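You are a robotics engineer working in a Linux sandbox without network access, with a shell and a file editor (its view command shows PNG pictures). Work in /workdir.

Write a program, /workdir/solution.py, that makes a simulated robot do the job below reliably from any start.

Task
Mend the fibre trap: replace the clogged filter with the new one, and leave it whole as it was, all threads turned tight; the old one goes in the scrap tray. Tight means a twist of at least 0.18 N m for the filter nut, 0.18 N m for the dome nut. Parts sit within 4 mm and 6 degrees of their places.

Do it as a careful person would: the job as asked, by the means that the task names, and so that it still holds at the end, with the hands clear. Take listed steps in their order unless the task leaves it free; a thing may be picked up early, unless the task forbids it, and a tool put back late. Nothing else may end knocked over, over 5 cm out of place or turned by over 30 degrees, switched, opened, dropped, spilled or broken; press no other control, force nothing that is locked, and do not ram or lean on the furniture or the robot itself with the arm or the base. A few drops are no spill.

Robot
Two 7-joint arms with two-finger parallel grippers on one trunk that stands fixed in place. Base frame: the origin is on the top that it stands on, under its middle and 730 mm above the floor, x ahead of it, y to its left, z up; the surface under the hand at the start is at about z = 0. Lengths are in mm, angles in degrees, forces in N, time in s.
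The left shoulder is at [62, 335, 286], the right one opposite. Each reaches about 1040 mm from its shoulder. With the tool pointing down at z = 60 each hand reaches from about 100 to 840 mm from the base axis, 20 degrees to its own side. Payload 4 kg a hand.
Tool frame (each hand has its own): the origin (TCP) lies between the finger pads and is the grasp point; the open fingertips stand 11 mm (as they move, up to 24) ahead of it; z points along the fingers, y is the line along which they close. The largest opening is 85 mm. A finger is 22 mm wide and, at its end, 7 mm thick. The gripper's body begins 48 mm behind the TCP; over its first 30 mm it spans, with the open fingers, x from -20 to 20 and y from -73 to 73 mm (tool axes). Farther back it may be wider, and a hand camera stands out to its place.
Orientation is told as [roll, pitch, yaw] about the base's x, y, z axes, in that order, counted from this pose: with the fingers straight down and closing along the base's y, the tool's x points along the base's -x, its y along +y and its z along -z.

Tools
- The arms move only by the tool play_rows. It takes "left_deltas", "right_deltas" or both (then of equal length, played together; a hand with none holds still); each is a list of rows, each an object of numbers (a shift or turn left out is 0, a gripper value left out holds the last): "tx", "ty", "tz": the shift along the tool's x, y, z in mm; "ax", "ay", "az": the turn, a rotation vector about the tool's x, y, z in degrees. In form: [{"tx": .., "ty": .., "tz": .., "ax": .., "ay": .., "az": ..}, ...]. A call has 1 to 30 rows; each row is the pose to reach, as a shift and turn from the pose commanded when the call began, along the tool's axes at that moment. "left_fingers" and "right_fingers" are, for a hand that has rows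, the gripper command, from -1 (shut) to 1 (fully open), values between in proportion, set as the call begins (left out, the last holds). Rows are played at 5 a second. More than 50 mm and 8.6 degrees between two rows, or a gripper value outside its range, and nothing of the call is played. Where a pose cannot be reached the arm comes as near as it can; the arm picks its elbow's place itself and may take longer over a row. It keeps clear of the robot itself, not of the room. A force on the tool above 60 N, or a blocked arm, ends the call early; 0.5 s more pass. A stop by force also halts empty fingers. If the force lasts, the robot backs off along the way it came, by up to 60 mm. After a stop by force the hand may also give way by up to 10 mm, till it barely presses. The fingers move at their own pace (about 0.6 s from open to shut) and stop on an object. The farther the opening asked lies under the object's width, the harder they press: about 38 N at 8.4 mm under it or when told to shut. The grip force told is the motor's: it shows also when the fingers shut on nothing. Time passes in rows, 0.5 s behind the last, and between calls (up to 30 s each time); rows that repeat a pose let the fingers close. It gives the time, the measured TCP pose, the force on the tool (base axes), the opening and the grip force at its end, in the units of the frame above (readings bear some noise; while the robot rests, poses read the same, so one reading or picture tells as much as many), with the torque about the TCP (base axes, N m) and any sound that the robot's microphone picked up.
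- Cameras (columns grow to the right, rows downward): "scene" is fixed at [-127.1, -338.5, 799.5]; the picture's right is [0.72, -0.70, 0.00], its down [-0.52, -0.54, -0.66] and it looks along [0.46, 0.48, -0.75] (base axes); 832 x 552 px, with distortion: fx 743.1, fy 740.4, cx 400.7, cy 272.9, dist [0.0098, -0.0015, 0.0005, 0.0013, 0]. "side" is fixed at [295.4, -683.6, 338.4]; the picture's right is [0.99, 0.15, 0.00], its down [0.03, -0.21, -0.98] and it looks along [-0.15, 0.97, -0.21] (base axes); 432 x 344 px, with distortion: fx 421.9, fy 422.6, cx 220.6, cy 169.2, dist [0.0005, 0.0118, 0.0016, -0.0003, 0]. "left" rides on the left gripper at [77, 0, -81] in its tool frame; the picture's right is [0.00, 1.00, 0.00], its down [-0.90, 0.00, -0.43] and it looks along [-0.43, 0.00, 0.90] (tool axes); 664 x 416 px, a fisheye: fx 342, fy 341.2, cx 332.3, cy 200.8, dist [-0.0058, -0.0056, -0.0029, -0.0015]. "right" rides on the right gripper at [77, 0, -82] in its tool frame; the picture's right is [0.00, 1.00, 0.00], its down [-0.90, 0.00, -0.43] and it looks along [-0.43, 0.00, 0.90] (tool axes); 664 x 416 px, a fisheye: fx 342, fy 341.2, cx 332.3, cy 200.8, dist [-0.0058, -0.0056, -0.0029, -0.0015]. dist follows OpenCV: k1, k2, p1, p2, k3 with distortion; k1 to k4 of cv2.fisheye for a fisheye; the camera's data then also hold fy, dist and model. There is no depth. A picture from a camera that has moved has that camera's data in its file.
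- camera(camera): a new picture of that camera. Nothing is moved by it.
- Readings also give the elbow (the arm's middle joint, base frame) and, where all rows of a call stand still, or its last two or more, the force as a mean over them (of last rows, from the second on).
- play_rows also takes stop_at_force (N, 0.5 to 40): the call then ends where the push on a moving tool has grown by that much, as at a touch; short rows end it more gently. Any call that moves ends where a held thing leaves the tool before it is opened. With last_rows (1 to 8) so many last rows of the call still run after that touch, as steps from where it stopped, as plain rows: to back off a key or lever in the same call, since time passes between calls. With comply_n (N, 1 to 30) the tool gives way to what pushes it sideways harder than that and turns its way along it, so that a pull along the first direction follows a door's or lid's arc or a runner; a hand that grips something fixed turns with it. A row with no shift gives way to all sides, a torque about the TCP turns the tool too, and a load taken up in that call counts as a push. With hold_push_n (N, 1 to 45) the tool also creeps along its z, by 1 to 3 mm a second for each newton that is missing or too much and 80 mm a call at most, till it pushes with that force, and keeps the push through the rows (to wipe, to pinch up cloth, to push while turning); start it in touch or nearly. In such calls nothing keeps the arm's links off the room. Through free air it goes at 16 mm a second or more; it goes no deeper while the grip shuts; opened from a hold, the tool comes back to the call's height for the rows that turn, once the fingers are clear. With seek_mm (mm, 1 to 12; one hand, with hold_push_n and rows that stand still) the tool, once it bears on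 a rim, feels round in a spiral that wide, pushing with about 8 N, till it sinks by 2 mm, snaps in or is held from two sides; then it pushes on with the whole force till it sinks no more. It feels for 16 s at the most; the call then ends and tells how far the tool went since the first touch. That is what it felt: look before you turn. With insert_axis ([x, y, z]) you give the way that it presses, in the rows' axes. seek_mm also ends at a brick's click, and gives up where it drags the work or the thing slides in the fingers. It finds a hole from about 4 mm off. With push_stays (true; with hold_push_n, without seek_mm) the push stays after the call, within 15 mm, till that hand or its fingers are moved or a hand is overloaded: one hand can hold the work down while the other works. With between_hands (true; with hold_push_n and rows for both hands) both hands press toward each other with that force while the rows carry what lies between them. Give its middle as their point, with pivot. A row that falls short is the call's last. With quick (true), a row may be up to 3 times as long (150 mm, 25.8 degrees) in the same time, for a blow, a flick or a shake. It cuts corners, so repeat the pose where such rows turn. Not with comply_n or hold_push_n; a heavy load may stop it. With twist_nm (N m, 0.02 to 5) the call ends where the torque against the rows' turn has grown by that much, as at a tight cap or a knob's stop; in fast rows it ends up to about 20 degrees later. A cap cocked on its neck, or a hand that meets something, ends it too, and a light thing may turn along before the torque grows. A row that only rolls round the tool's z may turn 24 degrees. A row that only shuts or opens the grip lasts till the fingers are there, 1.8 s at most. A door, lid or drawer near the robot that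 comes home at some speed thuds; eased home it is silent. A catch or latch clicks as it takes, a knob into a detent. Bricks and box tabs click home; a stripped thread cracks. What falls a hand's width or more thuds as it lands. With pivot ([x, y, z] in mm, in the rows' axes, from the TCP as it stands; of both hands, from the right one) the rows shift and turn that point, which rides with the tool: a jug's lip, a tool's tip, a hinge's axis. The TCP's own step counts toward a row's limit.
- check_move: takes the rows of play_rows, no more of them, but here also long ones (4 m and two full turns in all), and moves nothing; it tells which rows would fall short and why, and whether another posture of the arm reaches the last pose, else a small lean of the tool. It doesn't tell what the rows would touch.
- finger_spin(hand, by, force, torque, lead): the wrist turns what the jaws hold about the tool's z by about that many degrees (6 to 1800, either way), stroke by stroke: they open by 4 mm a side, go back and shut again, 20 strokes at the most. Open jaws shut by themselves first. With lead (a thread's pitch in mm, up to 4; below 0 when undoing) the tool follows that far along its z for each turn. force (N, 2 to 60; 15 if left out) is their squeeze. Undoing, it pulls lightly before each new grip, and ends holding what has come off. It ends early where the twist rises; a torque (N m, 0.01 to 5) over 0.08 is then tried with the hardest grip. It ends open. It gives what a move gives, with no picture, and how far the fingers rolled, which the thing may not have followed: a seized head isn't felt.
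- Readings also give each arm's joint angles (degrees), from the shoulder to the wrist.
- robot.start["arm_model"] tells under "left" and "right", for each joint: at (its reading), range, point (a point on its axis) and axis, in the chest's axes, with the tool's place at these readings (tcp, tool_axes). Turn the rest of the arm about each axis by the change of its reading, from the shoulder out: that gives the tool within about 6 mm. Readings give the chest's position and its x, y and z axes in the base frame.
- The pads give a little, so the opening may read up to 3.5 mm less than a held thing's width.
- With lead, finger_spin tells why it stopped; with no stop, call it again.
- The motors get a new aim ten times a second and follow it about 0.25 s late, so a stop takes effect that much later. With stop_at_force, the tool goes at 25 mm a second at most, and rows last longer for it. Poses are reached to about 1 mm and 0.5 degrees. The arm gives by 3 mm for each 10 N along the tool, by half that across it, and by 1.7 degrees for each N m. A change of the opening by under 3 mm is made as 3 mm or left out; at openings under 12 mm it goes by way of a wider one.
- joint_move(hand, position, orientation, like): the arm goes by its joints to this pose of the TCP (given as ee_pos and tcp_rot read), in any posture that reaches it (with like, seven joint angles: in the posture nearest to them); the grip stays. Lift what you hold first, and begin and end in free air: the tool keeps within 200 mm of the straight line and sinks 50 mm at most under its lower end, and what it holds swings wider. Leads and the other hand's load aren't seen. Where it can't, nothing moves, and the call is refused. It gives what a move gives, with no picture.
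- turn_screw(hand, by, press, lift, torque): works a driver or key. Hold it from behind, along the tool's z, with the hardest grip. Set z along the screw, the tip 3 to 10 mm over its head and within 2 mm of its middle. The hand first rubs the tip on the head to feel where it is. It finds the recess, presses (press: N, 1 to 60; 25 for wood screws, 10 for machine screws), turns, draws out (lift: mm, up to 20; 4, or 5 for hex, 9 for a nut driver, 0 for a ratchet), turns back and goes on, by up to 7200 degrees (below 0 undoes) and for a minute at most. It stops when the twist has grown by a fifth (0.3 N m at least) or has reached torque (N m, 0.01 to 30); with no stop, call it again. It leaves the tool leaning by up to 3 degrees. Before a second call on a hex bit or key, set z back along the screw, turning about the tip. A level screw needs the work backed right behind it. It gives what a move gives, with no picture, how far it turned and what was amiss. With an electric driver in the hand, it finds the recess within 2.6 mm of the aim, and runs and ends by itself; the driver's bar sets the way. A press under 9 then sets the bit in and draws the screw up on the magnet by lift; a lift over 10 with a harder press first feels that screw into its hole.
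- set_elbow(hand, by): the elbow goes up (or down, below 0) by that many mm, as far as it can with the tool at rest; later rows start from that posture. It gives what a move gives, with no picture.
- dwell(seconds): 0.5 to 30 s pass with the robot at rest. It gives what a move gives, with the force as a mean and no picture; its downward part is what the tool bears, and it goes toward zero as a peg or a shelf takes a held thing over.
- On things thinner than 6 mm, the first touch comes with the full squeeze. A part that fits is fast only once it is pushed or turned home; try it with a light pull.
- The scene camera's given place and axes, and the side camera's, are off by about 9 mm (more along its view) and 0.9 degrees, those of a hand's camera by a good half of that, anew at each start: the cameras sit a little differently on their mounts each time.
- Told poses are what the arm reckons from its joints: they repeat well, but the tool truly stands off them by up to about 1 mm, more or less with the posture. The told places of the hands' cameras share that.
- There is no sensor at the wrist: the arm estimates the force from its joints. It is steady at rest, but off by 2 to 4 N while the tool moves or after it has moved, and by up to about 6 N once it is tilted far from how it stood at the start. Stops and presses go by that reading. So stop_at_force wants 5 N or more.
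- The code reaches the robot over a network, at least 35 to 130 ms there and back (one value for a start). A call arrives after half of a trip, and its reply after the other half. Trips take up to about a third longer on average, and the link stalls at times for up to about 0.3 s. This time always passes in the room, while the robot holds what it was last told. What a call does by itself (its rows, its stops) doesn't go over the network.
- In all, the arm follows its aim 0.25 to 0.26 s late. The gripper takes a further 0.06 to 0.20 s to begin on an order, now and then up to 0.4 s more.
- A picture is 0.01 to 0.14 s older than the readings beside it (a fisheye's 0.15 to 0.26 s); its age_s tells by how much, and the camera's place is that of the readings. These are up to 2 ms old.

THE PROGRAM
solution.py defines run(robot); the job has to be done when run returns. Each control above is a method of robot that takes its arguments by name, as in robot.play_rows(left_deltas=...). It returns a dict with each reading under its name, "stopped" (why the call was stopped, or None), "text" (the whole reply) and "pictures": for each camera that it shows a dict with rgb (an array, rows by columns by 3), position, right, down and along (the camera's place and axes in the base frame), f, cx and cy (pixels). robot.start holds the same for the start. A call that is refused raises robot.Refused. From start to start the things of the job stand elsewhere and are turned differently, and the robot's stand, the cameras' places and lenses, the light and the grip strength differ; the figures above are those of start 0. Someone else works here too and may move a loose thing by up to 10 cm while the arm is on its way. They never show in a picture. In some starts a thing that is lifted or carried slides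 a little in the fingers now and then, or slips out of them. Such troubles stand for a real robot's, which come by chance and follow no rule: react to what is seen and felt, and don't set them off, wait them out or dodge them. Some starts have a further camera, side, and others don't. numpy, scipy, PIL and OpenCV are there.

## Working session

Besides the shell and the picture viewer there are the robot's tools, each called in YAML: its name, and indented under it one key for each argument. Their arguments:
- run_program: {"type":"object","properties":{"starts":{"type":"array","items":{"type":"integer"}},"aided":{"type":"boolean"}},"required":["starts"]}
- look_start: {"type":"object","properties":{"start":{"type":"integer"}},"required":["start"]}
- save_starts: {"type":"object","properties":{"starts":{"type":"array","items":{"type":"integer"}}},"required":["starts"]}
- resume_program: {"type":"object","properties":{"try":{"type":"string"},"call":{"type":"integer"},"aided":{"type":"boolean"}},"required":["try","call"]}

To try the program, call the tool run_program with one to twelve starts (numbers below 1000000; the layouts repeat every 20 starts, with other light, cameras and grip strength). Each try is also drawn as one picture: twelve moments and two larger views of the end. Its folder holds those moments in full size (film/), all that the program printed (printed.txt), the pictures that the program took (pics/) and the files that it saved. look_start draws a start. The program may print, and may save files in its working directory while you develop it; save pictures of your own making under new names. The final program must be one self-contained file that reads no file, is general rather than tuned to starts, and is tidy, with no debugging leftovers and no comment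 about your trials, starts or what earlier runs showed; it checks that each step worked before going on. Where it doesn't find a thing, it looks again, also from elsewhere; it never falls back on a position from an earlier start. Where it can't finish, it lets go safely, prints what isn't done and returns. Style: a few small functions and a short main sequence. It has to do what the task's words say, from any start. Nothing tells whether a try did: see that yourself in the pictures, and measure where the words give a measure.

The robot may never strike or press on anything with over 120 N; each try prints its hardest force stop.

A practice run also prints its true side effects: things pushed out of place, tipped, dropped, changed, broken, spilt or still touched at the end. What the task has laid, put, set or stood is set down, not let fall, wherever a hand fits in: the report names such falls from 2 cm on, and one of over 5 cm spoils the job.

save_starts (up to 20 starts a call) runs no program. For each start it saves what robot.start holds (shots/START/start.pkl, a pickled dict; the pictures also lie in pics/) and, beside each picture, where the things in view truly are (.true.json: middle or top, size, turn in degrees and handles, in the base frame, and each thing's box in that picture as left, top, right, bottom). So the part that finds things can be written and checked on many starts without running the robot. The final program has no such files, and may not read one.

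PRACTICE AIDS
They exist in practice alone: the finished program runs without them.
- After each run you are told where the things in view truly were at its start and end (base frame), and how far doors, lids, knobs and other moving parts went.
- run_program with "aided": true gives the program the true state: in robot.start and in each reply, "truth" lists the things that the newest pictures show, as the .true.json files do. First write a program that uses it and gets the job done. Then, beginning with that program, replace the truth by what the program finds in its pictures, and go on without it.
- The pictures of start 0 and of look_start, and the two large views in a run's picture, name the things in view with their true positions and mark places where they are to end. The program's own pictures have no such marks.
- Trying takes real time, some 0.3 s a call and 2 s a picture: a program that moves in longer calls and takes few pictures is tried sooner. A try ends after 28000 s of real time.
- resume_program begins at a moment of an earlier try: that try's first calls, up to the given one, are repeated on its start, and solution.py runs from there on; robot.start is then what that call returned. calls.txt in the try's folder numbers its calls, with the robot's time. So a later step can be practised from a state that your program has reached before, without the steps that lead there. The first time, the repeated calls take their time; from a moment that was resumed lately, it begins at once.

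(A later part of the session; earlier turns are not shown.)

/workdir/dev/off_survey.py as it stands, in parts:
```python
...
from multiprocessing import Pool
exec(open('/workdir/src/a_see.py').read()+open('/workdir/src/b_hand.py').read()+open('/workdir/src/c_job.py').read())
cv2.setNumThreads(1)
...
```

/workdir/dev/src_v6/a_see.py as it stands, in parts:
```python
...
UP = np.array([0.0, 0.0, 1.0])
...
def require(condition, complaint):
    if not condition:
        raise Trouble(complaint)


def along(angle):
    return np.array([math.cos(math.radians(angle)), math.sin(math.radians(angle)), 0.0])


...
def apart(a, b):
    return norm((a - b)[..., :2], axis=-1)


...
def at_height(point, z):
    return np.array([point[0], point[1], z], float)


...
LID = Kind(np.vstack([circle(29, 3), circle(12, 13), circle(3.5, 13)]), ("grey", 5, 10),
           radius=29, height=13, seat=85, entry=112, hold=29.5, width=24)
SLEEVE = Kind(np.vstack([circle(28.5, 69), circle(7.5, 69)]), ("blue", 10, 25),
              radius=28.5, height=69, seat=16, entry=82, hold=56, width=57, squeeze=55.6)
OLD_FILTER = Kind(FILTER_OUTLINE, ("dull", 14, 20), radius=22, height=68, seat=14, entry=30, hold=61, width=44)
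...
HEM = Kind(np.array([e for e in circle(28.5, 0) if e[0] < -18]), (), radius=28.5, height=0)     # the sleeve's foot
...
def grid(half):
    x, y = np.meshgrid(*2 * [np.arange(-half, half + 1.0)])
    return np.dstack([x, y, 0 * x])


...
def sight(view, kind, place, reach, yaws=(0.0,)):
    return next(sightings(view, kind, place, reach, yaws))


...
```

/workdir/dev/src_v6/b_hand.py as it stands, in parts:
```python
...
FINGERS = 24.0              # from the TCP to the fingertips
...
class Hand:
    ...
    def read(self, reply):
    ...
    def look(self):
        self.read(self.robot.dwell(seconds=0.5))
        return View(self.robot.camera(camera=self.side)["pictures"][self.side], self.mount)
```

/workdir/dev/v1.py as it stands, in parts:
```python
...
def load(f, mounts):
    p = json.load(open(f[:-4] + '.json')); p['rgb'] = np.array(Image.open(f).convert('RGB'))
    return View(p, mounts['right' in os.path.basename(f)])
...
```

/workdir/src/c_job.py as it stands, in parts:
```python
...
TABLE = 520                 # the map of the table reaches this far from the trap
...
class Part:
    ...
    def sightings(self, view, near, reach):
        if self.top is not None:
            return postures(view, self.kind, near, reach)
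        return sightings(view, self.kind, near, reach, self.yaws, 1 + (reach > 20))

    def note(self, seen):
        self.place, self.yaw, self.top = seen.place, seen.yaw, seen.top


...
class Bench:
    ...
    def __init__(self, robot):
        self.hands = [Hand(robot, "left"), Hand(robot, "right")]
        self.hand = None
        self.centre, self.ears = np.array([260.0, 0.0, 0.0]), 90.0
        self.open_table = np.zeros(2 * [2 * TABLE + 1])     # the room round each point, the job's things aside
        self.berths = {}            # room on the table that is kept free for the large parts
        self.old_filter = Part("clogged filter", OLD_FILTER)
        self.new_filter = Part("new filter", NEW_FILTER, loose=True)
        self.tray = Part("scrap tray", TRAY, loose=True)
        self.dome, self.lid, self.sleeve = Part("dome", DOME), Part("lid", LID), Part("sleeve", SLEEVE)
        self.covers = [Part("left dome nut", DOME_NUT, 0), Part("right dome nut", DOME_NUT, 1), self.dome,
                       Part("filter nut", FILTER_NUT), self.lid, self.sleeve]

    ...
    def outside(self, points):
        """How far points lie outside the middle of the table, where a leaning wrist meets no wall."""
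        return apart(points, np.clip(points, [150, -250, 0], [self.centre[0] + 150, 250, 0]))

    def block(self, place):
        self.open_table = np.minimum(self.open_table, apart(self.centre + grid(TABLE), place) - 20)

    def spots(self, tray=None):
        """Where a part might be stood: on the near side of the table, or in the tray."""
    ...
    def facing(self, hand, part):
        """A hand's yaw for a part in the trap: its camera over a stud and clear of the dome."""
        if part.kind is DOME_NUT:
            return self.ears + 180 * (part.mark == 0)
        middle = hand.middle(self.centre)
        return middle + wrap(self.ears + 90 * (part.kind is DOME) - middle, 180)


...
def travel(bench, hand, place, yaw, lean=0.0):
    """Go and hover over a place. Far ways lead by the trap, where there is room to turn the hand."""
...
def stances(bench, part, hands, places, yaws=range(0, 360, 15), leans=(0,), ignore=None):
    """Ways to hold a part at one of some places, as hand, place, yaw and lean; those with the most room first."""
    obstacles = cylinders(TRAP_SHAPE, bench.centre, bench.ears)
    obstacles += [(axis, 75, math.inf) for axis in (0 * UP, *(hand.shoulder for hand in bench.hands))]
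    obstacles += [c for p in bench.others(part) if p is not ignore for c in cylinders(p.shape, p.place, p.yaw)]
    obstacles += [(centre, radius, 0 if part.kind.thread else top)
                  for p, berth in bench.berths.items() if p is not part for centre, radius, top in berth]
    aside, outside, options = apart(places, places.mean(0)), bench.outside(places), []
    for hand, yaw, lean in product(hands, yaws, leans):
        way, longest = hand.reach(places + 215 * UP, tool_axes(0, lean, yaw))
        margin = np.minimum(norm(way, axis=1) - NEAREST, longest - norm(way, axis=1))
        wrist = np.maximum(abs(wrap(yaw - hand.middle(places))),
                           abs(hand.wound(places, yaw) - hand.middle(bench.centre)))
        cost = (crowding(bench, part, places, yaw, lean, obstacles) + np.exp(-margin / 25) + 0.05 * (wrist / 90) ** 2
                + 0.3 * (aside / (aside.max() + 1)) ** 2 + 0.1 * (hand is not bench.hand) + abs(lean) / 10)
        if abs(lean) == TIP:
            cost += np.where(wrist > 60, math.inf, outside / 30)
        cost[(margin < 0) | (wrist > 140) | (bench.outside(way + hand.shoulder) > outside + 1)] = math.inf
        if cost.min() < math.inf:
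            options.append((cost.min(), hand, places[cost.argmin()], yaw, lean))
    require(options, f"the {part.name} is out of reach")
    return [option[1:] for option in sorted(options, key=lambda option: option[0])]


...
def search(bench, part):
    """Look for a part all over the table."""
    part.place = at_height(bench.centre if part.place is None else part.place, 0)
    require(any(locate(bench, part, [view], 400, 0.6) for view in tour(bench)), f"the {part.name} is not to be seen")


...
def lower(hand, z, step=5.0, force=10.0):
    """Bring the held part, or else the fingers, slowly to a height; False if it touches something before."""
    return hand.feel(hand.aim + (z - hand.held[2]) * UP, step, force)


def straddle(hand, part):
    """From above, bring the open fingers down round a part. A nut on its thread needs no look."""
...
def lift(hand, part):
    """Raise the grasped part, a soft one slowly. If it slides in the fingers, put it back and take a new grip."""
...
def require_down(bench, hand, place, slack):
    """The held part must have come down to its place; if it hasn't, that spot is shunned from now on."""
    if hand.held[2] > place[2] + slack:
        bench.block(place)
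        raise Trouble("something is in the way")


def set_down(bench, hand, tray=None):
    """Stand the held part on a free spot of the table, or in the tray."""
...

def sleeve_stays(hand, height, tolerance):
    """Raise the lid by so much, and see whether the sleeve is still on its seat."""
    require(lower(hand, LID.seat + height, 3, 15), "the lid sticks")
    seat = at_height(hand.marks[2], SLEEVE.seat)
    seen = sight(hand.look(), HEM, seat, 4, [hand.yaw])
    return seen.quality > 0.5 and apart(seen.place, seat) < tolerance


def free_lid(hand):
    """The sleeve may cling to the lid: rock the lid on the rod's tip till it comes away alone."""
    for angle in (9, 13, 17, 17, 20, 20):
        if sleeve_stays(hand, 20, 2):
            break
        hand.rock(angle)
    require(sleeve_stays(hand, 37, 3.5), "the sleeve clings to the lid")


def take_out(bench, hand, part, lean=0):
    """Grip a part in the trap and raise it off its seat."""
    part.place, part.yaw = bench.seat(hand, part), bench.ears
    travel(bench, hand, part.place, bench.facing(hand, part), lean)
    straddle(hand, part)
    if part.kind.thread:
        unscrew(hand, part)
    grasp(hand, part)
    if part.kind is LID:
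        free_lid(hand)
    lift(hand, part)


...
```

```bash
cd /workdir && cat src/b_hand.py; cat dev/build.sh dev/rb.sh dev/wrap.py dev/u1.py dev/t214.py
```

```text
# ------------------------------------------------------------------ one arm

FINGERS = 24.0              # from the TCP to the fingertips
NEAREST, STRETCH = 266.0, 715.0     # from the shoulder to the wrist
WRIST = 310.0               # from the wrist to the TCP


def tool_axes(roll, pitch, yaw):
    return Rotation.from_euler("xyz", [roll, pitch, yaw], degrees=True).as_matrix() @ np.diag([-1.0, 1.0, -1.0])


class Hand:
    """An arm that works with its fingers pointing down, or leaning about the line along which they close."""

    def __init__(self, robot, side):
        self.robot, self.side = robot, side
        self.shoulder = np.array([62.0, 335.0 if side == "left" else -335.0, 286.0])
        self.mount = np.zeros(6)    # its camera's error
        self.marks = None           # where it sees the studs and the rod
        self.lean = 0.0             # the pitch that it keeps in its moves
        self.load = None            # the part in its fingers
        self.hang, self.skew = np.zeros(3), 0.0     # that part's place and yaw, from the tool's
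        self.read(robot.start)
        self.aim, self.aim_axes = self.pos, self.axes

    def read(self, reply):
        self.pos = np.array(reply[self.side + "_ee_pos"], float)
        self.axes = tool_axes(*reply[self.side + "_tcp_rot"])
        self.yaw = reply[self.side + "_tcp_rot"][2]
        self.gap = reply[self.side + "_finger_gap"]
        self.force = reply[self.side + "_grasp_force"]
        self.twist = reply[self.side + "_ft_torque"][2]
        self.swivel = reply[self.side + "_joint angles"][2]

    @property
    def aim_yaw(self):
        return float(bearing(-self.aim_axes[:, 0]))

    @property
    def held(self):
        """The place of the part in its fingers, or else the point a finger's length above their tips."""
        if self.load:
            return self.pos + self.axes @ self.hang
        return self.pos + FINGERS * (self.axes[:, 2] + UP) - 11 * abs(self.axes[2, 0]) * UP

    def holds(self, kind):
        """Whether the opening fits such a part. One that is gripped softly may squash."""
        return kind.width - (18 if kind.squeeze else 5) < self.gap < kind.width + 5

    def middle(self, point):
        """The yaw at which the wrist is in the middle of its range."""
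        return bearing(point - self.shoulder) + 180

    def wound(self, point, yaw):
        return self.middle(point) + wrap(yaw - self.middle(point))

    def reach(self, points, axes):
        """For poses of the tool: the way in plan from the shoulder to the wrist, and the longest that it can be."""
        wrist = points - WRIST * axes[:, 2] - self.shoulder
        return wrist * [1, 1, 0], np.sqrt(STRETCH ** 2 - wrist[..., 2] ** 2)

    def within_reach(self, point, axes):
        way, longest = self.reach(point, axes)
        return point + way * (np.clip(norm(way), NEAREST, longest) / norm(way) - 1), axes

    def rows(self, poses):
        rows, turn = [], np.zeros(3)
        for point, axes in poses:
            short = Rotation.from_matrix(self.aim_axes.T @ axes).as_rotvec(degrees=True)
            turn = short if norm(short - turn) < 180 else short * (1 - 360 / norm(short))
            rows.append(dict(zip(("tx", "ty", "tz", "ax", "ay", "az"),
                                 map(float, [*(point - self.aim) @ self.aim_axes, *turn]))))
        return {self.side + "_deltas": rows}

    def reaches(self, via, point, yaw, lean):
        """Whether the arm could turn at one point, and then go over another and down to it."""
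        yaws = np.linspace(self.wound(self.aim, self.aim_yaw), self.wound(point, yaw), 5)
        poses = [(via, self.aim_axes)] + [(via, tool_axes(0, lean, turn)) for turn in yaws]
        poses += [(at_height(point, z), poses[-1][1]) for z in (via[2], point[2])]
        return "every row is in reach" in self.robot.check_move(**self.rows(poses))["text"]

    def play(self, poses, gap, **options):
        """Pass through poses; False if a touch ended that."""
        if gap is not None:
            options[self.side + "_fingers"] = gap / 42.5 - 1
        reply = self.robot.play_rows(**self.rows(poses), **options)
        self.read(reply)
        stopped, short = reply["stopped"] or "", "out of reach" in reply["text"]
        lost, far = "left the tool" in stopped, norm(poses[-1][0] - self.aim) > 25
        self.aim, self.aim_axes = (self.pos, self.axes) if stopped or short else poses[-1]
        if far or "hold_push_n" in options:
            self.aim = self.pos
        require(not (lost and self.load), "it slipped out of the fingers")
        require(not short, "the arm does not reach")
        require(not stopped or lost or "stop_at_force" in options or "hold_push_n" in options, stopped)
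        return not stopped

    def move(self, point, yaw=None, gap=None, step=35.0, **options):
        """Set the fingers, then go straight to a point; False if a touch ended that."""
        roll, pitch, _ = Rotation.from_matrix(self.aim_axes @ tool_axes(0, 0, 0)).as_euler("xyz", degrees=True)
        start = np.array([roll, pitch, self.wound(self.aim, self.aim_yaw)])
        turn = np.array([0, self.lean, start[2] if yaw is None else self.wound(point, yaw)]) - start
        count = math.ceil(max(norm(point - self.aim) / step, norm(turn) / 8, 1))
        shares = [0] * (0 if gap is None else 3) + [(k + 1) / count for k in range(count)]
        poses = [self.within_reach(self.aim + s * (point - self.aim), tool_axes(*start + s * turn)) for s in shares]
        return all(self.play(poses[k:k + 20], gap, **options) for k in range(0, len(poses), 20))

    def feel(self, point, step=5.0, force=10.0):
        """Go slowly toward a point; False if a touch ended that."""
        return self.move(point, step=step, stop_at_force=force)

    def grip(self, gap):
        self.play([(self.aim, self.aim_axes)] * 2, gap)

    def rock(self, angle):
        """Tip the held part toward one finger and then the other, about the middle of its underside."""
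        place = self.aim + self.aim_axes @ self.hang
        rolls = angle * np.sin(np.linspace(0, 2 * math.pi, 25)[1:])
        turns = [self.aim_axes @ Rotation.from_euler("x", roll, degrees=True).as_matrix() for roll in rolls]
        self.play([(place - axes @ self.hang, axes) for axes in turns], None)

    def seek(self):
        """Feel round for the hole under the held part, and push it in."""
        down = [float(v) for v in -UP @ self.aim_axes]
        self.play([(self.aim, self.aim_axes)] * 2, None, hold_push_n=8, seek_mm=5, insert_axis=down)

    def settle(self, place, yaw):
        """Bring the held part, or else the fingers, exactly over a place."""
        for _ in range(8):
            miss = at_height(place - self.held, 0)
            if norm(miss) < 0.4 and abs(wrap(yaw - self.yaw)) < 0.3:
                break
            self.move(self.aim + 0.6 * miss, self.aim_yaw + 0.6 * wrap(yaw - self.yaw))

    def jump(self, point, orientation, like):
        reply = self.robot.joint_move(hand=self.side, position=[float(v) for v in point],
                                      orientation=[float(v) for v in orientation], like=[float(v) for v in like])
        self.read(reply)
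        self.lean = 0.0
        self.aim, self.aim_axes = (self.pos, self.axes) if reply["stopped"] else (point, tool_axes(*orientation))
        require(not reply["stopped"], reply["stopped"])

    def swing(self, point, yaw):
        """Go by the joints to a point in free air, with the elbow up."""
        sign, middle = np.sign(self.shoulder[1]), self.middle(point)
        self.jump(point, [0, 0, wrap(yaw)], [sign * (180 - middle), 15, 0, 105, 0, 60, sign * wrap(middle - yaw)])

    def rest(self):
        """Raise the arm out of the other one's way."""
        self.jump(self.shoulder + [420, 0, 514], [0, 65, 180], [0, -5, 0, 50, 0, 70, 0])

    def look(self):
        self.read(self.robot.dwell(seconds=0.5))
        return View(self.robot.camera(camera=self.side)["pictures"][self.side], self.mount)
#!/bin/bash
cd /workdir
cat src/[a-z]_*.py > solution.py
if [ "$1" = dev ]; then cat dev/wrap.py >> solution.py; fi
if [ "$1" = survey ]; then sed 's/^STOP_AFTER_SURVEY = False/STOP_AFTER_SURVEY = True/' dev/wrap.py >> solution.py; fi
python3 -m py_compile solution.py && wc -l solution.py
#!/bin/bash
# build for resuming a run at a step: rb.sh RUN CALL [extra.py]
cd /workdir
cat src/[a-z]_*.py dev/wrap.py > solution.py
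echo "STATE, BASE = pickle.loads(zlib.decompress(base64.b64decode('$(base64 -w0 runs/$1/state_$2.z)'))), $2 + 1" >> solution.py
[ -n "$3" ] && cat $3 >> solution.py
python3 -m py_compile solution.py


# ================================================================== development wrapper
import sys, time, pickle, traceback
LOG = open('log.txt', 'w', buffering=1)
np.set_printoptions(precision=2, suppress=True, linewidth=200)
def log(*a): print(*a, file=LOG)
NAMES = {id(v): k for k, v in list(globals().items()) if isinstance(v, Kind)}
TRUE = dict(DOME_NUT='dome nut', FILTER_NUT='filter nut', LID='filter lid', SLEEVE='foam sleeve', OLD_FILTER='clogged filter', NEW_FILTER='new filter', DOME='trap dome', NECK='trap dome', HEM='foam sleeve', TRAY='scrap tray')
class Spy:
    def __init__(self, robot):
        self.r = robot; self.start = robot.start; self.Refused = robot.Refused; self.n = 0; self.seen = {}; self.truth = []; self.t = 0
        self.things(robot.start)
    def things(self, rep):
        if rep.get('truth') is None: return
        self.truth = [t for t in rep['truth'] if 'centre' in t]
        for t in self.truth:
            key = (t['name'], tuple(t['centre']), t['yaw'] if 'nut' not in t['name'] else 0, t['tilt'])
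            if key not in self.seen:
                self.seen[key] = 1
                log('      truth', t['name'], t['centre'], 'yaw', t['yaw'], 'tilt', t['tilt'], t['foot_top_z'])
    def __getattr__(self, name):
        f = getattr(self.r, name)
        def call(**kw):
            self.n += 1
            try: rep = f(**kw)
            except self.r.Refused as e:
                log('#%d %s REFUSED %s' % (self.n, name, e)); raise
            self.t = rep.get('t', self.t)
            h = kw.get('hand') or ('left' if 'left_deltas' in kw else 'right')
            if name == 'dwell': pass
            elif name == 'check_move': pass
            elif name == 'camera': log('#%d camera %s' % (self.n, kw['camera']))
            else:
                rows = kw.get(h+'_deltas')
                o = {k: (round(v, 2) if isinstance(v, float) else v) for k, v in kw.items() if not k.endswith('_deltas') and k not in ('hand', 'like', 'position', 'orientation')}
                if h+'_fingers' in o: o['gap'] = round((kw[h+'_fingers']+1)*42.5, 1); del o[h+'_fingers']
                d = '' if not rows else '%dx' % len(rows) + str([round(rows[-1].get(k, 0), 1) for k in ('tx', 'ty', 'tz', 'az')])
                log('#%d t%s %s %s%s %s -> %s %s F%s Tz %s gap %s/%s j%s' % (self.n, rep.get('t'), h[0].upper(), '' if rows else name, d, o or '', rep.get(h+'_ee_pos'), rep.get(h+'_tcp_rot'), rep.get(h+'_force'), (rep.get(h+'_ft_torque') or [0]*3)[2], rep.get(h+'_finger_gap'), rep.get(h+'_grasp_force'), [int(rep[h+'_joint angles'][k]) for k in (2, 3, 6)] if h+'_joint angles' in rep else ''))
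            if name != 'camera':
                for l in rep['text'].split('\n'):
                    if l.strip() and not (l.startswith(('left_', 'right_', 'chest', 't:')) or 'joints allow' in l or 'every row is in' in l): log('      |', l)
            self.things(rep)
            return rep
        return call
SPY = None
def brief(x):
    if isinstance(x, Part): return x.name
    if isinstance(x, Hand): return x.side
    if isinstance(x, (list, tuple)): return '[' + ' '.join(brief(v) for v in x[:(1 if len(x) > 4 else 4)]) + ']'
    if isinstance(x, (float, np.floating)): return '%.2f' % x
    if isinstance(x, (np.ndarray, int, bool, str, np.bool_)): return str(x).replace('\n', '')
    return '.'
def traced(name, before=True):
    f = globals()[name]
    def g(*a, **k):
        if before: log('>>', name, *[brief(x) for x in a], '@%d' % SPY.n)
        t = time.process_time()
        try: r = f(*a, **k)
        except Trouble as e:
            log('!!', name, e, '@%d' % SPY.n); raise
        if r is not None or not before: log('<<', name, *([] if before else [brief(x) for x in a]), '=', brief(r), 'cpu %.1f' % (time.process_time()-t))
        return r
    g.__name__ = name
    globals()[name] = g
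for n in ('survey', 'remove', 'scrap', 'refit', 'recover', 'approach', 'search', 'straddle', 'lift', 'set_down', 'insert', 'unscrew', 'tighten', 'free_lid', 'set_upright', 'turn_over', 'lay_down'):
    if n in globals(): traced(n)
for n in ('go_to_best', 'calibrate', 'find_marks', 'watch', 'locate', 'draw_tight'):
    if n in globals(): traced(n, False)
def nearest_truth(kind, place):
    T = [t for t in SPY.truth if t['name'] == TRUE.get(NAMES.get(id(kind)))]
    if not T: return ''
    t = min(T, key=lambda t: apart(np.array(t['centre']), place))
    return 'err %s tyaw %s tilt %s' % (place - [*t['centre'][:2], t['foot_top_z'][0]], t['yaw'], t['tilt'])
_sightings = sightings
def sightings(view, kind, place, reach, yaws=(0.0,), count=1):
    for s in _sightings(view, kind, place, reach, yaws, count):
        who = sys._getframe(1).f_code.co_name
        if who == 'sight': who = sys._getframe(2).f_code.co_name
        if who not in ('calibrate', 'find_marks', '<genexpr>', 'postures') and (reach < 400 or s.quality > 0.55):
            log('   see', NAMES.get(id(kind)), who, 'r', reach, s.place, 'yaw %.1f q %.2f' % (s.yaw, s.quality), 'd', s.place - place, nearest_truth(kind, s.place))
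        yield s
_postures = postures
def postures(view, kind, near, reach):
    for s in _postures(view, kind, near, reach):
        log('   posture r', reach, s.place, 'q %.2f' % s.quality, 'top', s.top, nearest_truth(kind, s.place))
        yield s
_check_load = check_load
def check_load(hand):
    look = hand.look; keep = []
    hand.look = lambda: keep.append(look()) or keep[0]
    try: _check_load(hand)
    finally: del hand.look
    p, y, q = fit(keep[0], hand.load.kind, hand.held, hand.yaw + hand.skew, 3.0)
    log('   load', hand.load.name, 'hang', hand.hang, 'skew %.2f' % wrap(hand.skew), 'share %.2f' % q, 'gap', hand.gap, nearest_truth(hand.load.kind, hand.held))
_survey = survey
def survey(bench):
    _survey(bench)
    pickle.dump(dict(centre=bench.centre, ears=bench.ears, open=bench.open_table.clip(0, 255).astype(np.uint8), tray=(bench.tray.place, bench.tray.yaw), new=bench.new_filter.place,
                     mounts=[h.mount for h in bench.hands], marks=[h.marks for h in bench.hands]), open('survey.pkl', 'wb'))
    if STOP_AFTER_SURVEY: raise SystemError
survey.__name__ = 'survey'
STOP_AFTER_SURVEY = False
import zlib, base64
def parts_of(b): return [b.old_filter, b.new_filter, b.tray, *b.covers]
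def dump_state(bench, step, part):
    st = dict(step=step.__name__, part=part[0].name if part else None, centre=bench.centre, ears=bench.ears, berths={p.name: c for p, c in bench.berths.items()},
              open=None if bench.open_table is None else bench.open_table.clip(-12, 240).round().astype(np.int16),
              hand=bench.hand and bench.hand.side, parts=[(p.loose, p.place, p.yaw) for p in parts_of(bench)], tops=[p.top for p in parts_of(bench)],
              hands=[(h.mount, h.marks, h.aim, h.aim_axes) for h in bench.hands])
    open('state_%d.z' % (SPY.n + BASE), 'wb').write(zlib.compress(pickle.dumps(st)))
STATE, BASE = None, 0
_attempt = attempt
def attempt(bench, step, *part):
    global STATE
    if STATE and step.__name__ in ('recover', 'leave'): STATE = None
    if STATE:
        if step.__name__ == 'survey':
            bench.centre, bench.ears, bench.open_table = STATE['centre'], STATE['ears'], STATE['open'].astype(float)
            bench.berths = {p: STATE['berths'][p.name] for p in bench.covers if p.name in STATE.get('berths', {})}
            for p, v in zip(parts_of(bench), STATE['parts']): p.loose, p.place, p.yaw = v
            for p, v in zip(parts_of(bench), STATE.get('tops', [])): p.top = v
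            for h, v in zip(bench.hands, STATE['hands']):
                h.mount, h.marks = v[:2]
                if len(v) > 2: h.aim, h.aim_axes = v[2:]
                if h.side == STATE['hand']: bench.hand = h
            return True
        if (step.__name__, part[0].name) != (STATE['step'], STATE['part']): return True
        STATE = None
    log('== STEP', step.__name__, *[p.name for p in part], '@%d' % (SPY.n + BASE))
    dump_state(bench, step, part)
    return _attempt(bench, step, *part)
_run = run
def run(robot):
    global SPY
    if STATE: robot.start = robot.dwell(seconds=0.5)
    SPY = Spy(robot)
    try: _run(SPY)
    except SystemError: pass
    except Exception:
        log(traceback.format_exc()); print(traceback.format_exc()[-500:])
    print('calls', SPY.n, 't', SPY.t, 'cpu %.0f' % time.process_time())
def attempt(bench, step, *part, _a=attempt):
    if step.__name__ == 'remove' and part[0].name == 'lid':
        h = bench.hand
        h.load, h.hang = part[0], np.array([0, 0, 29.5])
        recover(bench)
    if step.__name__ == 'scrap': raise SystemError
    return _a(bench, step, *part)
exec(open('dev/off_survey.py').read().split("if __name__")[0])
import itertools
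run='058_start214'; _,st=one(run); pickle.dump(st,open('dev/st214.pkl','wb'))
cams=[int(l.split()[0]) for l in open(f'runs/{run}/calls.txt') if 'camera' in l]; P=pics(run)
seat=at_height(st['marks'][1][2],16)
for c,f in zip(cams,P):
    if 531<=int(os.path.basename(f).split('_')[0])<=645:
        v=view(f,st['mounts'][1]); s=sight(v,HEM,seat,4,[-90]); t=sight(v,HEM,seat,12,[-90])
        print(c,os.path.basename(f),'eye z %.0f'%v.eye[2],'r4',(s.place-seat).round(1),'%.2f'%s.quality,'r12',(t.place-seat).round(1),'%.2f'%t.quality)
```

```bash
cd /workdir && python3 dev/t214.py 2>&1 | tail -40; ls runs/058_start214; sed -n 500,560p runs/058_start214/calls.txt | cut -c1-200; cat dev/mont.py
```

```text
478 531_right.png eye z 208 r4 [ 0.2 -0.   0. ] 0.76 r12 [ -0.6 -10.3   0. ] 0.69
493 546_right.png eye z 212 r4 [ 0.3 -5.6  0. ] 0.72 r12 [ 0.2 -5.7  0. ] 0.86
497 550_right.png eye z 213 r4 [-2.7 -3.   0. ] 0.44 r12 [-8.7 -4.2  0. ] 0.88
501 555_right.png eye z 213 r4 [-2.1 -3.2  0. ] 0.50 r12 [-8.4 -4.1  0. ] 0.91
505 559_right.png eye z 212 r4 [-3.1 -1.   0. ] 0.45 r12 [-8.  -3.8  0. ] 0.83
509 563_right.png eye z 212 r4 [-0.4 -3.7 -0. ] 0.46 r12 [-7.7 -4.2  0. ] 0.86
513 567_right.png eye z 213 r4 [-1.2 -2.  -0. ] 0.43 r12 [-5.1 -3.3  0. ] 0.86
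517 571_right.png eye z 230 r4 [-5.8 -2.8  0. ] 0.69 r12 [-5.9 -2.8  0. ] 0.91
519 573_right.png eye z 230 r4 [-5.8 -2.8  0. ] 0.69 r12 [-5.9 -2.8  0. ] 0.91
521 575_right.png eye z 230 r4 [-5.7 -2.8  0. ] 0.74 r12 [-5.5 -2.8  0. ] 0.89
526 580_right.png eye z 226 r4 [-5.6 -3.2  0. ] 0.69 r12 [-5.6 -3.3  0. ] 0.87
540 594_right.png eye z 226 r4 [-3.1 -3.   0. ] 0.90 r12 [-3. -3.  0.] 0.90
548 603_right.png eye z 226 r4 [-3.3 -3.3  0. ] 0.89 r12 [-3.3 -3.3  0. ] 0.89
562 617_right.png eye z 226 r4 [-3.7 -3.   0. ] 0.88 r12 [-3.5 -3.   0. ] 0.89
570 626_right.png eye z 226 r4 [-4.5 -3.9  0. ] 0.73 r12 [-4.4 -3.9  0. ] 0.86
579 635_right.png eye z 226 r4 [-4.  -3.9  0. ] 0.73 r12 [-3.9 -3.9  0. ] 0.87
586 642_right.png eye z 201 r4 [-3.9 -4.   0. ] 0.74 r12 [-4.3 -4.1  0. ] 0.82
588 644_right.png eye z 201 r4 [-3.8 -3.8  0. ] 0.69 r12 [-3.7 -3.9  0. ] 0.83
calls.txt
film
film.png
pics
printed.txt
solution.py
500 1115.1 s dwell
501 1115.2 s camera
502 1120.6 s play_rows
503 1121.3 s play_rows
504 1122.4 s dwell
505 1122.5 s camera
506 1127.9 s play_rows
507 1128.6 s play_rows
508 1129.7 s dwell
509 1129.8 s camera
510 1135.3 s play_rows
511 1136.0 s play_rows
512 1137.1 s dwell
513 1137.2 s camera
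514 1142.6 s play_rows
515 1144.3 s play_rows
516 1145.4 s dwell
517 1145.5 s camera
518 1146.6 s dwell
519 1146.6 s camera
520 1147.7 s dwell
521 1147.8 s camera
522 1148.6 s play_rows
523 1149.4 s play_rows
524 1150.1 s play_rows
525 1151.2 s dwell
526 1151.3 s camera
527 1152.1 s play_rows
528 1152.8 s play_rows
529 1153.6 s play_rows
530 1154.4 s play_rows
531 1155.2 s play_rows
532 1155.9 s play_rows
533 1156.7 s play_rows
534 1157.5 s play_rows
535 1161.8 s play_rows
536 1168.0 s play_rows
537 1169.3 s play_rows
538 1170.9 s play_rows
539 1172.0 s dwell
540 1172.0 s camera
541 1172.8 s play_rows
542 1173.6 s play_rows
543 1177.6 s play_rows
544 1194.8 s play_rows
545 1196.1 s play_rows
546 1197.7 s play_rows
547 1198.7 s dwell
548 1198.8 s camera
549 1199.6 s play_rows
550 1200.4 s play_rows
551 1201.2 s play_rows
552 1201.9 s play_rows
553 1202.7 s play_rows
554 1203.5 s play_rows
555 1204.2 s play_rows
556 1205.0 s play_rows
557 1209.2 s play_rows
558 1226.4 s play_rows
559 1227.7 s play_rows
560 1229.2 s play_rows
import sys
from PIL import Image, ImageDraw
def mont(files,out,cols=2,scale=1.0,rot=0,crop=None):
    ims=[]
    for f in files:
        im=Image.open(f).convert('RGB')
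        if crop: im=im.crop(crop)
        if rot: im=im.rotate(rot,expand=True)
        im=im.resize((int(im.width*scale),int(im.height*scale)),Image.LANCZOS)
        ImageDraw.Draw(im).text((4,4),'/'.join(f.split('/')[-3:]).replace('/pics',''),fill=(255,255,0))
        ims.append(im)
    W=max(i.width for i in ims);H=max(i.height for i in ims)
    o=Image.new('RGB',(W*cols,H*((len(ims)+cols-1)//cols)))
    for i,im in enumerate(ims): o.paste(im,((i%cols)*W,(i//cols)*H))
    o.save(out)
if __name__=='__main__':
    import argparse
    a=argparse.ArgumentParser(); a.add_argument('files',nargs='+'); a.add_argument('-o',default='dev/m.png'); a.add_argument('-c',type=int,default=2); a.add_argument('-s',type=float,default=1); a.add_argument('-r',type=int,default=0); a.add_argument('-k',type=int,nargs=4)
    x=a.parse_args(); mont(x.files,x.o,x.c,x.s,x.r,x.k)
```

```bash
cd /workdir && P=runs/058_start214/pics && python3 dev/mont.py $P/531_right.png $P/546_right.png $P/550_right.png $P/567_right.png $P/571_right.png $P/594_right.png -c 3 -s 1.6 -k 170 60 500 416 && ls $P | sed -n 1,200p | tr '\n' ' ' | cut -c1-1500
```

```text
000_left.json 000_left.png 000_right.json 000_right.png 000_scene.json 000_scene.png 000_side.json 000_side.png 010_left.json 010_left.png 013_left.json 013_left.png 017_left.json 017_left.png 020_left.json 020_left.png 024_left.json 024_left.png 027_left.json 027_left.png 031_left.json 031_left.png 034_left.json 034_left.png 038_left.json 038_left.png 048_right.json 048_right.png 051_right.json 051_right.png 055_right.json 055_right.png 058_right.json 058_right.png 062_right.json 062_right.png 065_right.json 065_right.png 069_right.json 069_right.png 073_right.json 073_right.png 1004_right.json 1004_right.png 1014_right.json 1014_right.png 1028_right.json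 1028_right.png 1041_right.json 1041_right.png 1043_right.json 1043_right.png 1054_right.json 1054_right.png 1063_right.json 1063_right.png 1077_right.json 1077_right.png 1089_right.json 1089_right.png 1102_right.json 1102_right.png 1116_right.json 1116_right.png 1129_right.json 1129_right.png 1131_right.json 1131_right.png 1142_right.json 1142_right.png 1150_right.json 1150_right.png 1158_right.json 1158_right.png 1169_right.json 1169_right.png 1178_right.json 1178_right.png 1192_right.json 1192_right.png 1200_right.json 1200_right.png 1202_right.json 1202_right.png 1207_right.json 1207_right.png 1215_right.json 1215_right.png 1229_right.json 1229_right.png 1242_right.json 1242_right.png 1254_right.json 1254_right.png 1268_right.json 1268_right.png 1275_right.json 1275_right.png 1277_right.json 1277_right.png 1288_right.jso
```

View /workdir/dev/m.png

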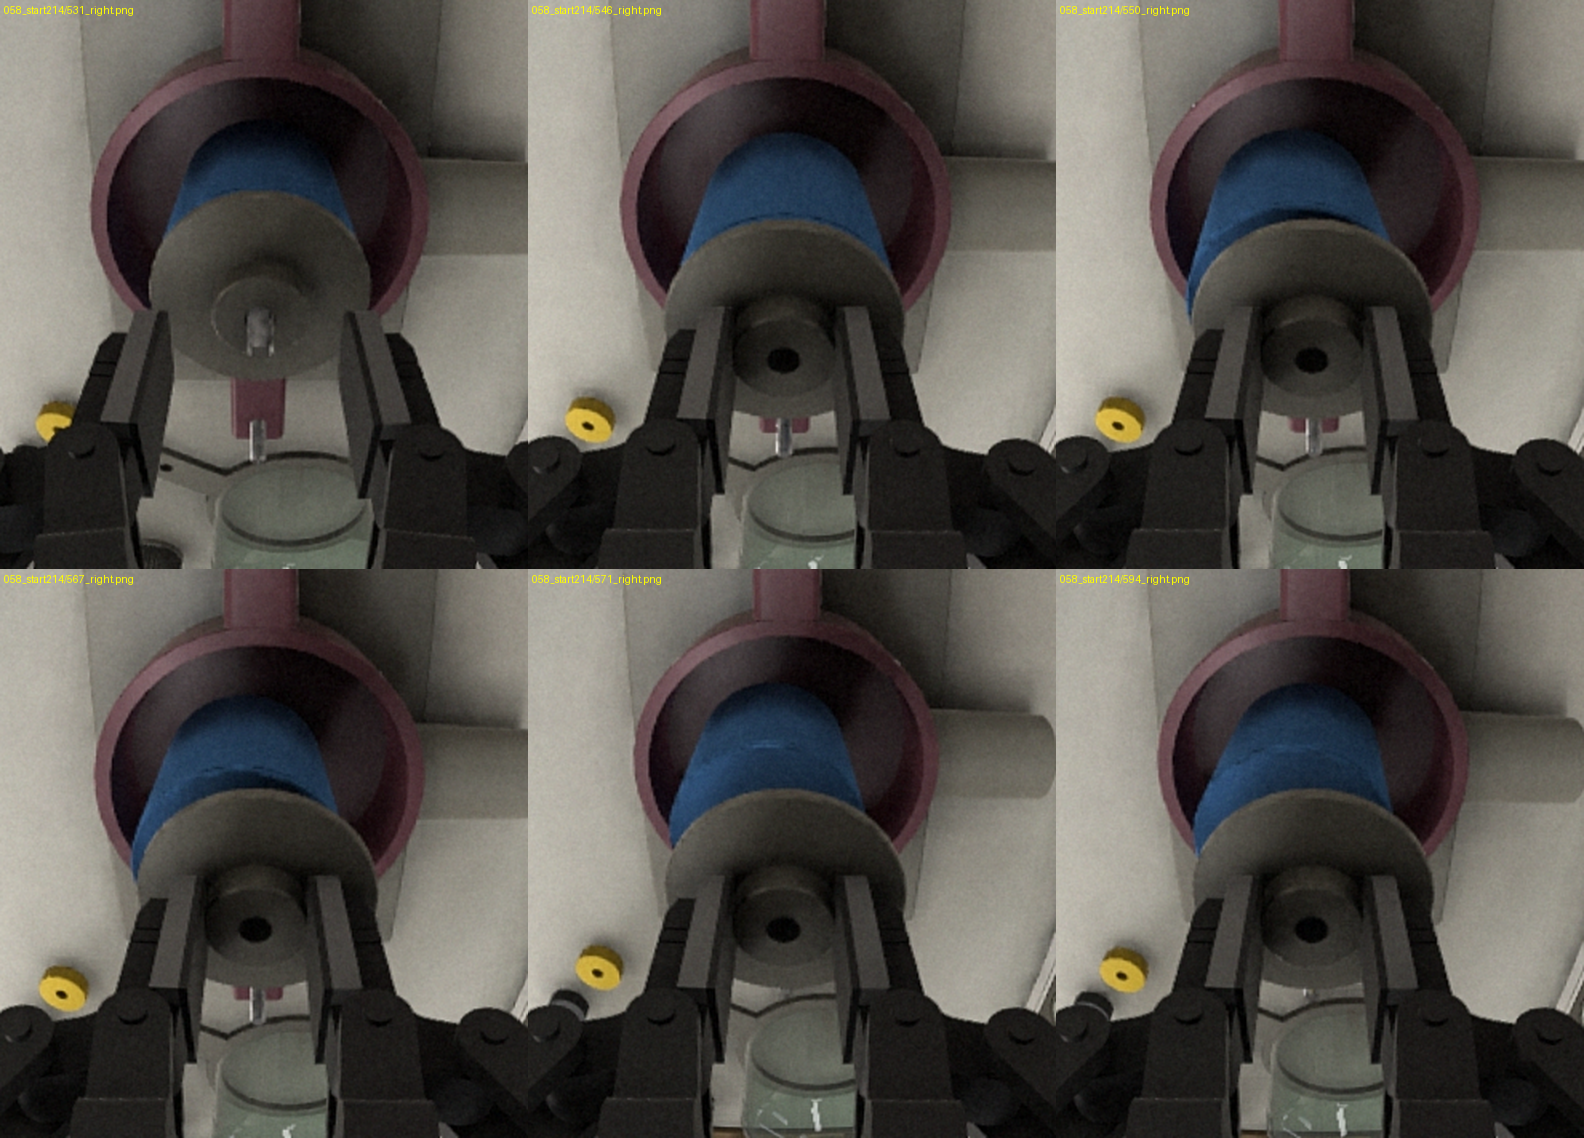

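```bash
cd /workdir && grep -h "see HEM" runs/0[45]*/log.txt | awk '{print}' | python3 -c "
import sys,re
import numpy as np
rows=[]
for l in sys.stdin:
    m=re.search(r' r (\d+) .*yaw (\S+) q (\S+) d \[(.*?)\]',l)
    if not m: continue
    d=np.array(m.group(4).split(),float); y=np.radians(float(m.group(2)))
    rows.append((int(m.group(1)),float(m.group(3)),d[0]*np.cos(y)+d[1]*np.sin(y),-d[0]*np.sin(y)+d[1]*np.cos(y)))
r=np.array(rows); print(len(r))
r=r[r[:,0]==4]
ok=np.hypot(r[:,2],r[:,3])<2
print('seated q pct',np.percentile(r[ok,1],[0,2,10,50]).round(2),'radial',np.percentile(r[ok,2],[0,2,50,98,100]).round(1))
print(r[~ok].round(2))
"; grep -l "clings" runs/*/log.txt runs/*/printed.txt
```

```text
127
seated q pct [0.76 0.79 0.81 0.87] radial [-1.2 -1.   0.2  1.1  1.3]
[[ 4.    0.79  4.87  0.42]
 [ 4.    0.68  4.95 -2.13]
 [ 4.    0.65  4.98 -2.17]
 [ 4.    0.45  3.44 -1.67]
 [ 4.    0.48  1.92  2.94]
 [ 4.    0.72  5.1   0.98]
 [ 4.    0.71  4.78 -2.58]
 [ 4.    0.81  5.09  0.41]
 [ 4.    0.47  3.76 -1.36]
 [ 4.    0.67  5.45 -0.47]
 [ 4.    0.74  4.75 -2.66]
 [ 4.    0.81  4.66 -1.19]
 [ 4.    0.61  5.92  0.47]
 [ 4.    0.69  5.3  -2.24]
 [ 4.    0.78  4.92 -0.09]
 [ 4.    0.73  4.35 -1.92]
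 [ 4.    0.58  5.83 -1.05]
 [ 4.    0.83  4.45 -0.23]
 [ 4.    0.71  4.52 -3.42]
 [ 4.    0.6   6.4  -1.05]
 [ 4.    0.63  5.7  -3.54]
 [ 4.    0.68  5.11 -3.17]
 [ 4.    0.66  5.66 -0.42]
 [ 4.    0.47  4.22 -1.47]
 [ 4.    0.69  5.83 -1.89]
 [ 4.    0.85  4.79 -0.35]
 [ 4.    0.79  4.89 -2.25]
 [ 4.    0.79  5.27  0.69]
 [ 4.    0.66  5.14 -2.21]
 [ 4.    0.62  5.45 -2.8 ]
 [ 4.    0.66  4.49  0.14]
 [ 4.    0.72  4.39 -2.79]
 [ 4.    0.75  4.22 -2.24]
 [ 4.    0.67  5.64  0.53]
 [ 4.    0.73  5.1  -2.53]
 [ 4.    0.8   4.85  0.48]
 [ 4.    0.78  4.61 -2.31]
 [ 4.    0.72  4.52 -2.23]
 [ 4.    0.62  5.9  -0.98]
 [ 4.    0.62  5.28 -3.14]
 [ 4.    0.71  5.53  0.1 ]
 [ 4.    0.75  5.12 -2.43]
 [ 4.    0.42  4.79  1.08]
 [ 4.    0.31  3.79  2.5 ]
 [ 4.    0.64  5.8  -0.15]
 [ 4.    0.44  2.2   2.14]
 [ 4.    0.42  2.52  0.87]
 [ 4.    0.67  5.96  0.5 ]
 [ 4.    0.68  5.98 -2.72]
 [ 4.    0.75  5.25  1.27]
 [ 4.    0.77  5.03 -2.27]
 [ 4.    0.74  5.07 -1.9 ]]
runs/058_start214/printed.txt
```

```bash
cd /workdir && python3 - <<'E'
s=open('src/c_job.py').read()
def rep(a,b):
    global s
    assert s.count(a)==1,(a,s.count(a))
    s=s.replace(a,b)
rep('''def sleeve_stays(hand, height, tolerance):
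    """Raise the lid by so much, and see whether the sleeve is still on its seat."""
    require(lower(hand, LID.seat + height, 3, 15), "the lid sticks")
    seat = at_height(hand.marks[2], SLEEVE.seat)
    seen = sight(hand.look(), HEM, seat, 4, [hand.yaw])
    return seen.quality > 0.5 and apart(seen.place, seat) < tolerance
''','''def sleeve_stays(hand, height, tolerance):
    """Raise the lid by so much, and see whether the sleeve stays down; a raised hem seems to lie farther back."""
    require(lower(hand, LID.seat + height, 3, 15), "the lid sticks")
    view, seat = hand.look(), at_height(hand.marks[2], SLEEVE.seat)
    found = [seen for reach in (4, 12) for seen in sightings(view, HEM, seat, reach, [hand.yaw]) if seen.quality > 0.6]
    return bool(found) and (found[0].place - seat) @ along(hand.yaw) < tolerance
''')
rep('''sleeve_stays(hand, 37, 3.5)''','''sleeve_stays(hand, 37, 6.5)''')
rep('''def take_out(bench, hand, part, lean=0):''','''def find_perch(hand, part):
    """What has come up with the lid may now stand above its seat and off its middle: note where."""
    lower(hand, part.place[2] + part.kind.height + FINGERS + 25)
    view = hand.look()
    found = [sight(view, part.kind, part.place + z * UP, 12) for z in range(0, 18, 3)]
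    best = max(found, key=lambda seen: seen.quality)
    if best.quality > max(found[0].quality + 0.1, 0.5):
        part.note(best)


def take_out(bench, hand, part, lean=0):''')
rep('''    travel(bench, hand, part.place, bench.facing(hand, part), lean)
    straddle(hand, part)
''','''    travel(bench, hand, part.place, bench.facing(hand, part), lean)
    if part.kind in (SLEEVE, OLD_FILTER):
        find_perch(hand, part)
    straddle(hand, part)
''')
rep('''    def block(self, place):
        self.open_table = np.minimum(self.open_table, apart(self.centre + grid(TABLE), place) - 20)

''','')
rep('''        self.berths = {}            # room on the table that is kept free for the large parts
''','''        self.berths = {}            # room on the table that is kept free for the large parts
        self.shunned = []           # spots where something was in the way
''')
rep('''        bench.block(place)
''','''        bench.shunned.append(place)
''')
rep('''    aside, outside, options = apart(places, places.mean(0)), bench.outside(places), []
''','''    aside, outside, options = apart(places, places.mean(0)), bench.outside(places), []
    dislike = 0.3 * (aside / (aside.max() + 1)) ** 2 + sum(2 * (apart(places, spot) < 30) for spot in bench.shunned)
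''')
rep('''                + 0.3 * (aside / (aside.max() + 1)) ** 2 + 0.1 * (hand is not bench.hand) + abs(lean) / 10)''',
'''                + dislike + 0.1 * (hand is not bench.hand) + abs(lean) / 10)''')
open('src/c_job.py','w').write(s)
E
awk 'length>120' src/*.py; cat dev/off_survey.py | head -40; python3 -c "
import pickle;st=pickle.load(open('/workdir/dev/st214.pkl','rb'));print({k:(v if k!='open' else v.shape) for k,v in st.items()})"; cat runs/058_start214/printed.txt | head -20; ls runs/056_start152 | head -30
```

```text
"""redo the survey of finished runs from their pictures -> dev/surveys.pkl"""
import pickle,glob,sys,json,os,numpy as np
from PIL import Image
from multiprocessing import Pool
exec(open('/workdir/src/a_see.py').read()+open('/workdir/src/b_hand.py').read()+open('/workdir/src/c_job.py').read())
cv2.setNumThreads(1)
class R: start=pickle.load(open(sorted(glob.glob('/workdir/shots/*/start.pkl'))[0],'rb'))
def view(f,mount=np.zeros(6)):
    d=json.load(open(f[:-4]+'.json')); d['rgb']=np.array(Image.open(f).convert('RGB')); return View(d,mount)
def pics(run): return sorted((f for f in glob.glob(f'runs/{run}/pics/*.png') if not os.path.basename(f).startswith('000_')),key=lambda f:int(os.path.basename(f).split('_')[0]))
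def one(run):
    P=pics(run); b=Bench(R)
    for k in range(6):
        marks=find_marks(view(P[k]),b.centre)
        if marks is not None: break
    b.centre=at_height(marks[2],0); views=[view(f) for f in P[k+1:k+17]]
    for h,vs in zip(b.hands,(views[:8],views[8:])):
        h.mount,m=calibrate(vs,marks); h.marks=np.array([*m[:2],m[:2].mean(0)])
    left,right,rod=np.mean([h.marks for h in b.hands],axis=0)
    b.centre,b.ears=at_height(rod,0),bearing(left-right)
    for part in (b.tray,b.new_filter): assert locate(b,part,views[:4]+views[8:12],400,0.6)
    bare=np.any([bare_table(v,b.centre,TABLE) for v in views],axis=0)
    known=[c for p in b.others(None) for c in cylinders(p.shape,p.place,p.yaw)]
    for centre,radius,_ in known+cylinders(TRAP_SHAPE,b.centre,b.ears): bare|=apart(b.centre+grid(TABLE),centre)<radius+25
    return run,dict(centre=b.centre,ears=b.ears,open=(distances(distances(~bare)<12)-12).astype(np.float32),tray=(b.tray.place,b.tray.yaw),new=b.new_filter.place,mounts=[h.mount for h in b.hands],marks=[h.marks for h in b.hands])
if __name__=='__main__':
    runs=[os.path.basename(r) for r in sorted(glob.glob('runs/05[56]_start*'))]
    with Pool(4) as p: pickle.dump(dict(p.map(one,runs)),open('dev/surveys.pkl','wb'))
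{'centre': array([236.43129458,  30.44484353,   0.        ]), 'ears': np.float64(90.121090636217), 'open': (1041, 1041), 'tray': (array([3.21757152e+02, 2.93530356e+02, 3.95729865e-05]), np.float64(-68.64903240391584)), 'new': array([ 1.61137388e+02, -2.61400613e+02, -5.89869861e-06]), 'mounts': [array([-1.42209792,  4.84729019,  2.75130634, -0.3539764 , -0.48284584,
        0.4333214 ]), array([-0.15983284, -2.99572556,  1.92895058,  0.29547852, -0.37376784,
        0.33442505])], 'marks': [array([[236.96848704, 118.47765012,  55.99999419],
       [237.11875042, -57.95761561,  56.00000128],
       [237.04361873,  30.26001726,  55.99999773]]), array([[235.5209834 , 118.9582689 ,  55.99999419],
       [236.11695745, -57.6989293 ,  56.00000128],
       [235.81897042,  30.6296698 ,  55.99999773]])]}
remove: the sleeve clings to the lid
remove: the lid does not go on
remove: the lid does not go on
remove: the lid does not go on
remove: the lid does not go on
remove: the lid does not go on
remove: the lid does not go on
remove: the lid does not go on
recover: the lid does not go on
recover: the lid does not go on
recover: the lid does not go on
recover: the lid does not go on
recover: the lid does not go on
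recover: the lid does not go on
recover: the lid does not go on
recover: the lid does not go on
Not done: remove the lid, remove the sleeve, scrap the clogged filter, refit the new filter, refit the sleeve, refit the lid, refit the filter nut, refit the dome, refit the right dome nut, refit the left dome nut
calls.txt
film
film.png
pics
printed.txt
solution.py
state_514.z
```

```bash
cd /workdir && python3 - <<'E'
import pickle,zlib,numpy as np
st=pickle.load(open('dev/st214.pkl','rb'))
A=lambda x,y:np.array([x,y,0.0])
seat=st['marks'][1][2].copy(); seat[2]=85
parts=[(False,None,0.0),(True,st['new'],0.0),(True,st['tray'][0],st['tray'][1]),(True,A(290,190),0.0),(True,A(99,-150),0.0),(True,A(261,-190),60.0),(True,A(129,-110),0.0),(False,seat,90.0),(False,None,0.0)]
S=dict(step='remove',part='sleeve',centre=st['centre'],ears=st['ears'],berths={},open=st['open'].clip(-12,240).round().astype(np.int16),hand='right',parts=parts,hands=list(zip(st['mounts'],st['marks'])))
open('runs/058_start214/state_514.z','wb').write(zlib.compress(pickle.dumps(S)))
E
cat > dev/u2.py <<'E'
def attempt(bench, step, *part, _a=attempt):
    if step.__name__ == 'remove' and part[0].name == 'lid':
        h = bench.hand
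        h.load, h.hang = part[0], np.array([0, 0, 29.5])
        require(sleeve_stays(h, 37, 6.5), "clings")
        lift(h, part[0])
        set_down(bench, h)
    if step.__name__ == 'refit' and part[0].name == 'lid': raise SystemError
    return _a(bench, step, *part)
E
dev/rb.sh 058_start214 514 dev/u2.py
```

```text
(no output)
```

resume_program:
  try: "058_start214"
  call: 514
  aided: true

```text
start 214: the program ran to its end; ended at 1564 s after 294 calls; force stops 0; side effects: none; picture: runs/059_start214/film.png
truly, at the start (base frame, mm): new filter middle [162.0, -261.0, 34.0], turned -92.0 degrees; foam sleeve middle [237.0, 30.0, 51.0], turned -90.0 degrees; filter lid middle [237.0, 30.0, 92.0], turned -90.0 degrees; trap dome middle [237.0, 30.0, 106.0], turned -90.0 degrees; filter nut middle [237.0, 30.0, 105.0], turned -90.0 degrees; dome nut middle [237.0, 118.0, 63.0], turned -90.0 degrees; dome nut middle [237.0, -58.0, 63.0], turned -90.0 degrees; scrap tray top [324.0, 294.0, 4.0], turned -69.0 degrees; fibre trap leaflet middle [493.0, -34.0, 133.0], turned -91.0 degrees; scrap tray middle [324.0, 294.0, 15.0], turned -69.0 degrees; clamp bar middle [247.0, -327.0, 21.0], turned 0.0 degrees
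truly, at the end (base frame, mm): new filter middle [237.0, 30.0, 48.0], turned -18.0 degrees; foam sleeve middle [237.0, 31.0, 51.0], turned -87.0 degrees; filter lid middle [91.0, 150.0, 7.0], turned -150.0 degrees; trap dome middle [261.0, -190.0, 56.0], turned -30.0 degrees; filter nut middle [129.0, -110.0, 7.0], turned -96.0 degrees; dome nut middle [290.0, 190.0, 7.0], turned -23.0 degrees; dome nut middle [99.0, -150.0, 7.0], turned 44.0 degrees; clogged filter middle [346.0, 294.0, 38.0], turned -1.0 degrees; scrap tray top [324.0, 294.0, 4.0], turned -69.0 degrees; fibre trap leaflet middle [493.0, -34.0, 133.0], turned -91.0 degrees; scrap tray middle [324.0, 294.0, 15.0], turned -69.0 degrees; clamp bar middle [247.0, -327.0, 21.0], turned 0.0 degrees; clamp bar middle [247.0, -375.0, 21.0], turned 0.0 degrees; strip holder middle [247.0, -393.0, 9.0], turned -90.0 degrees
calls 293 t 1564.2 cpu 20
```

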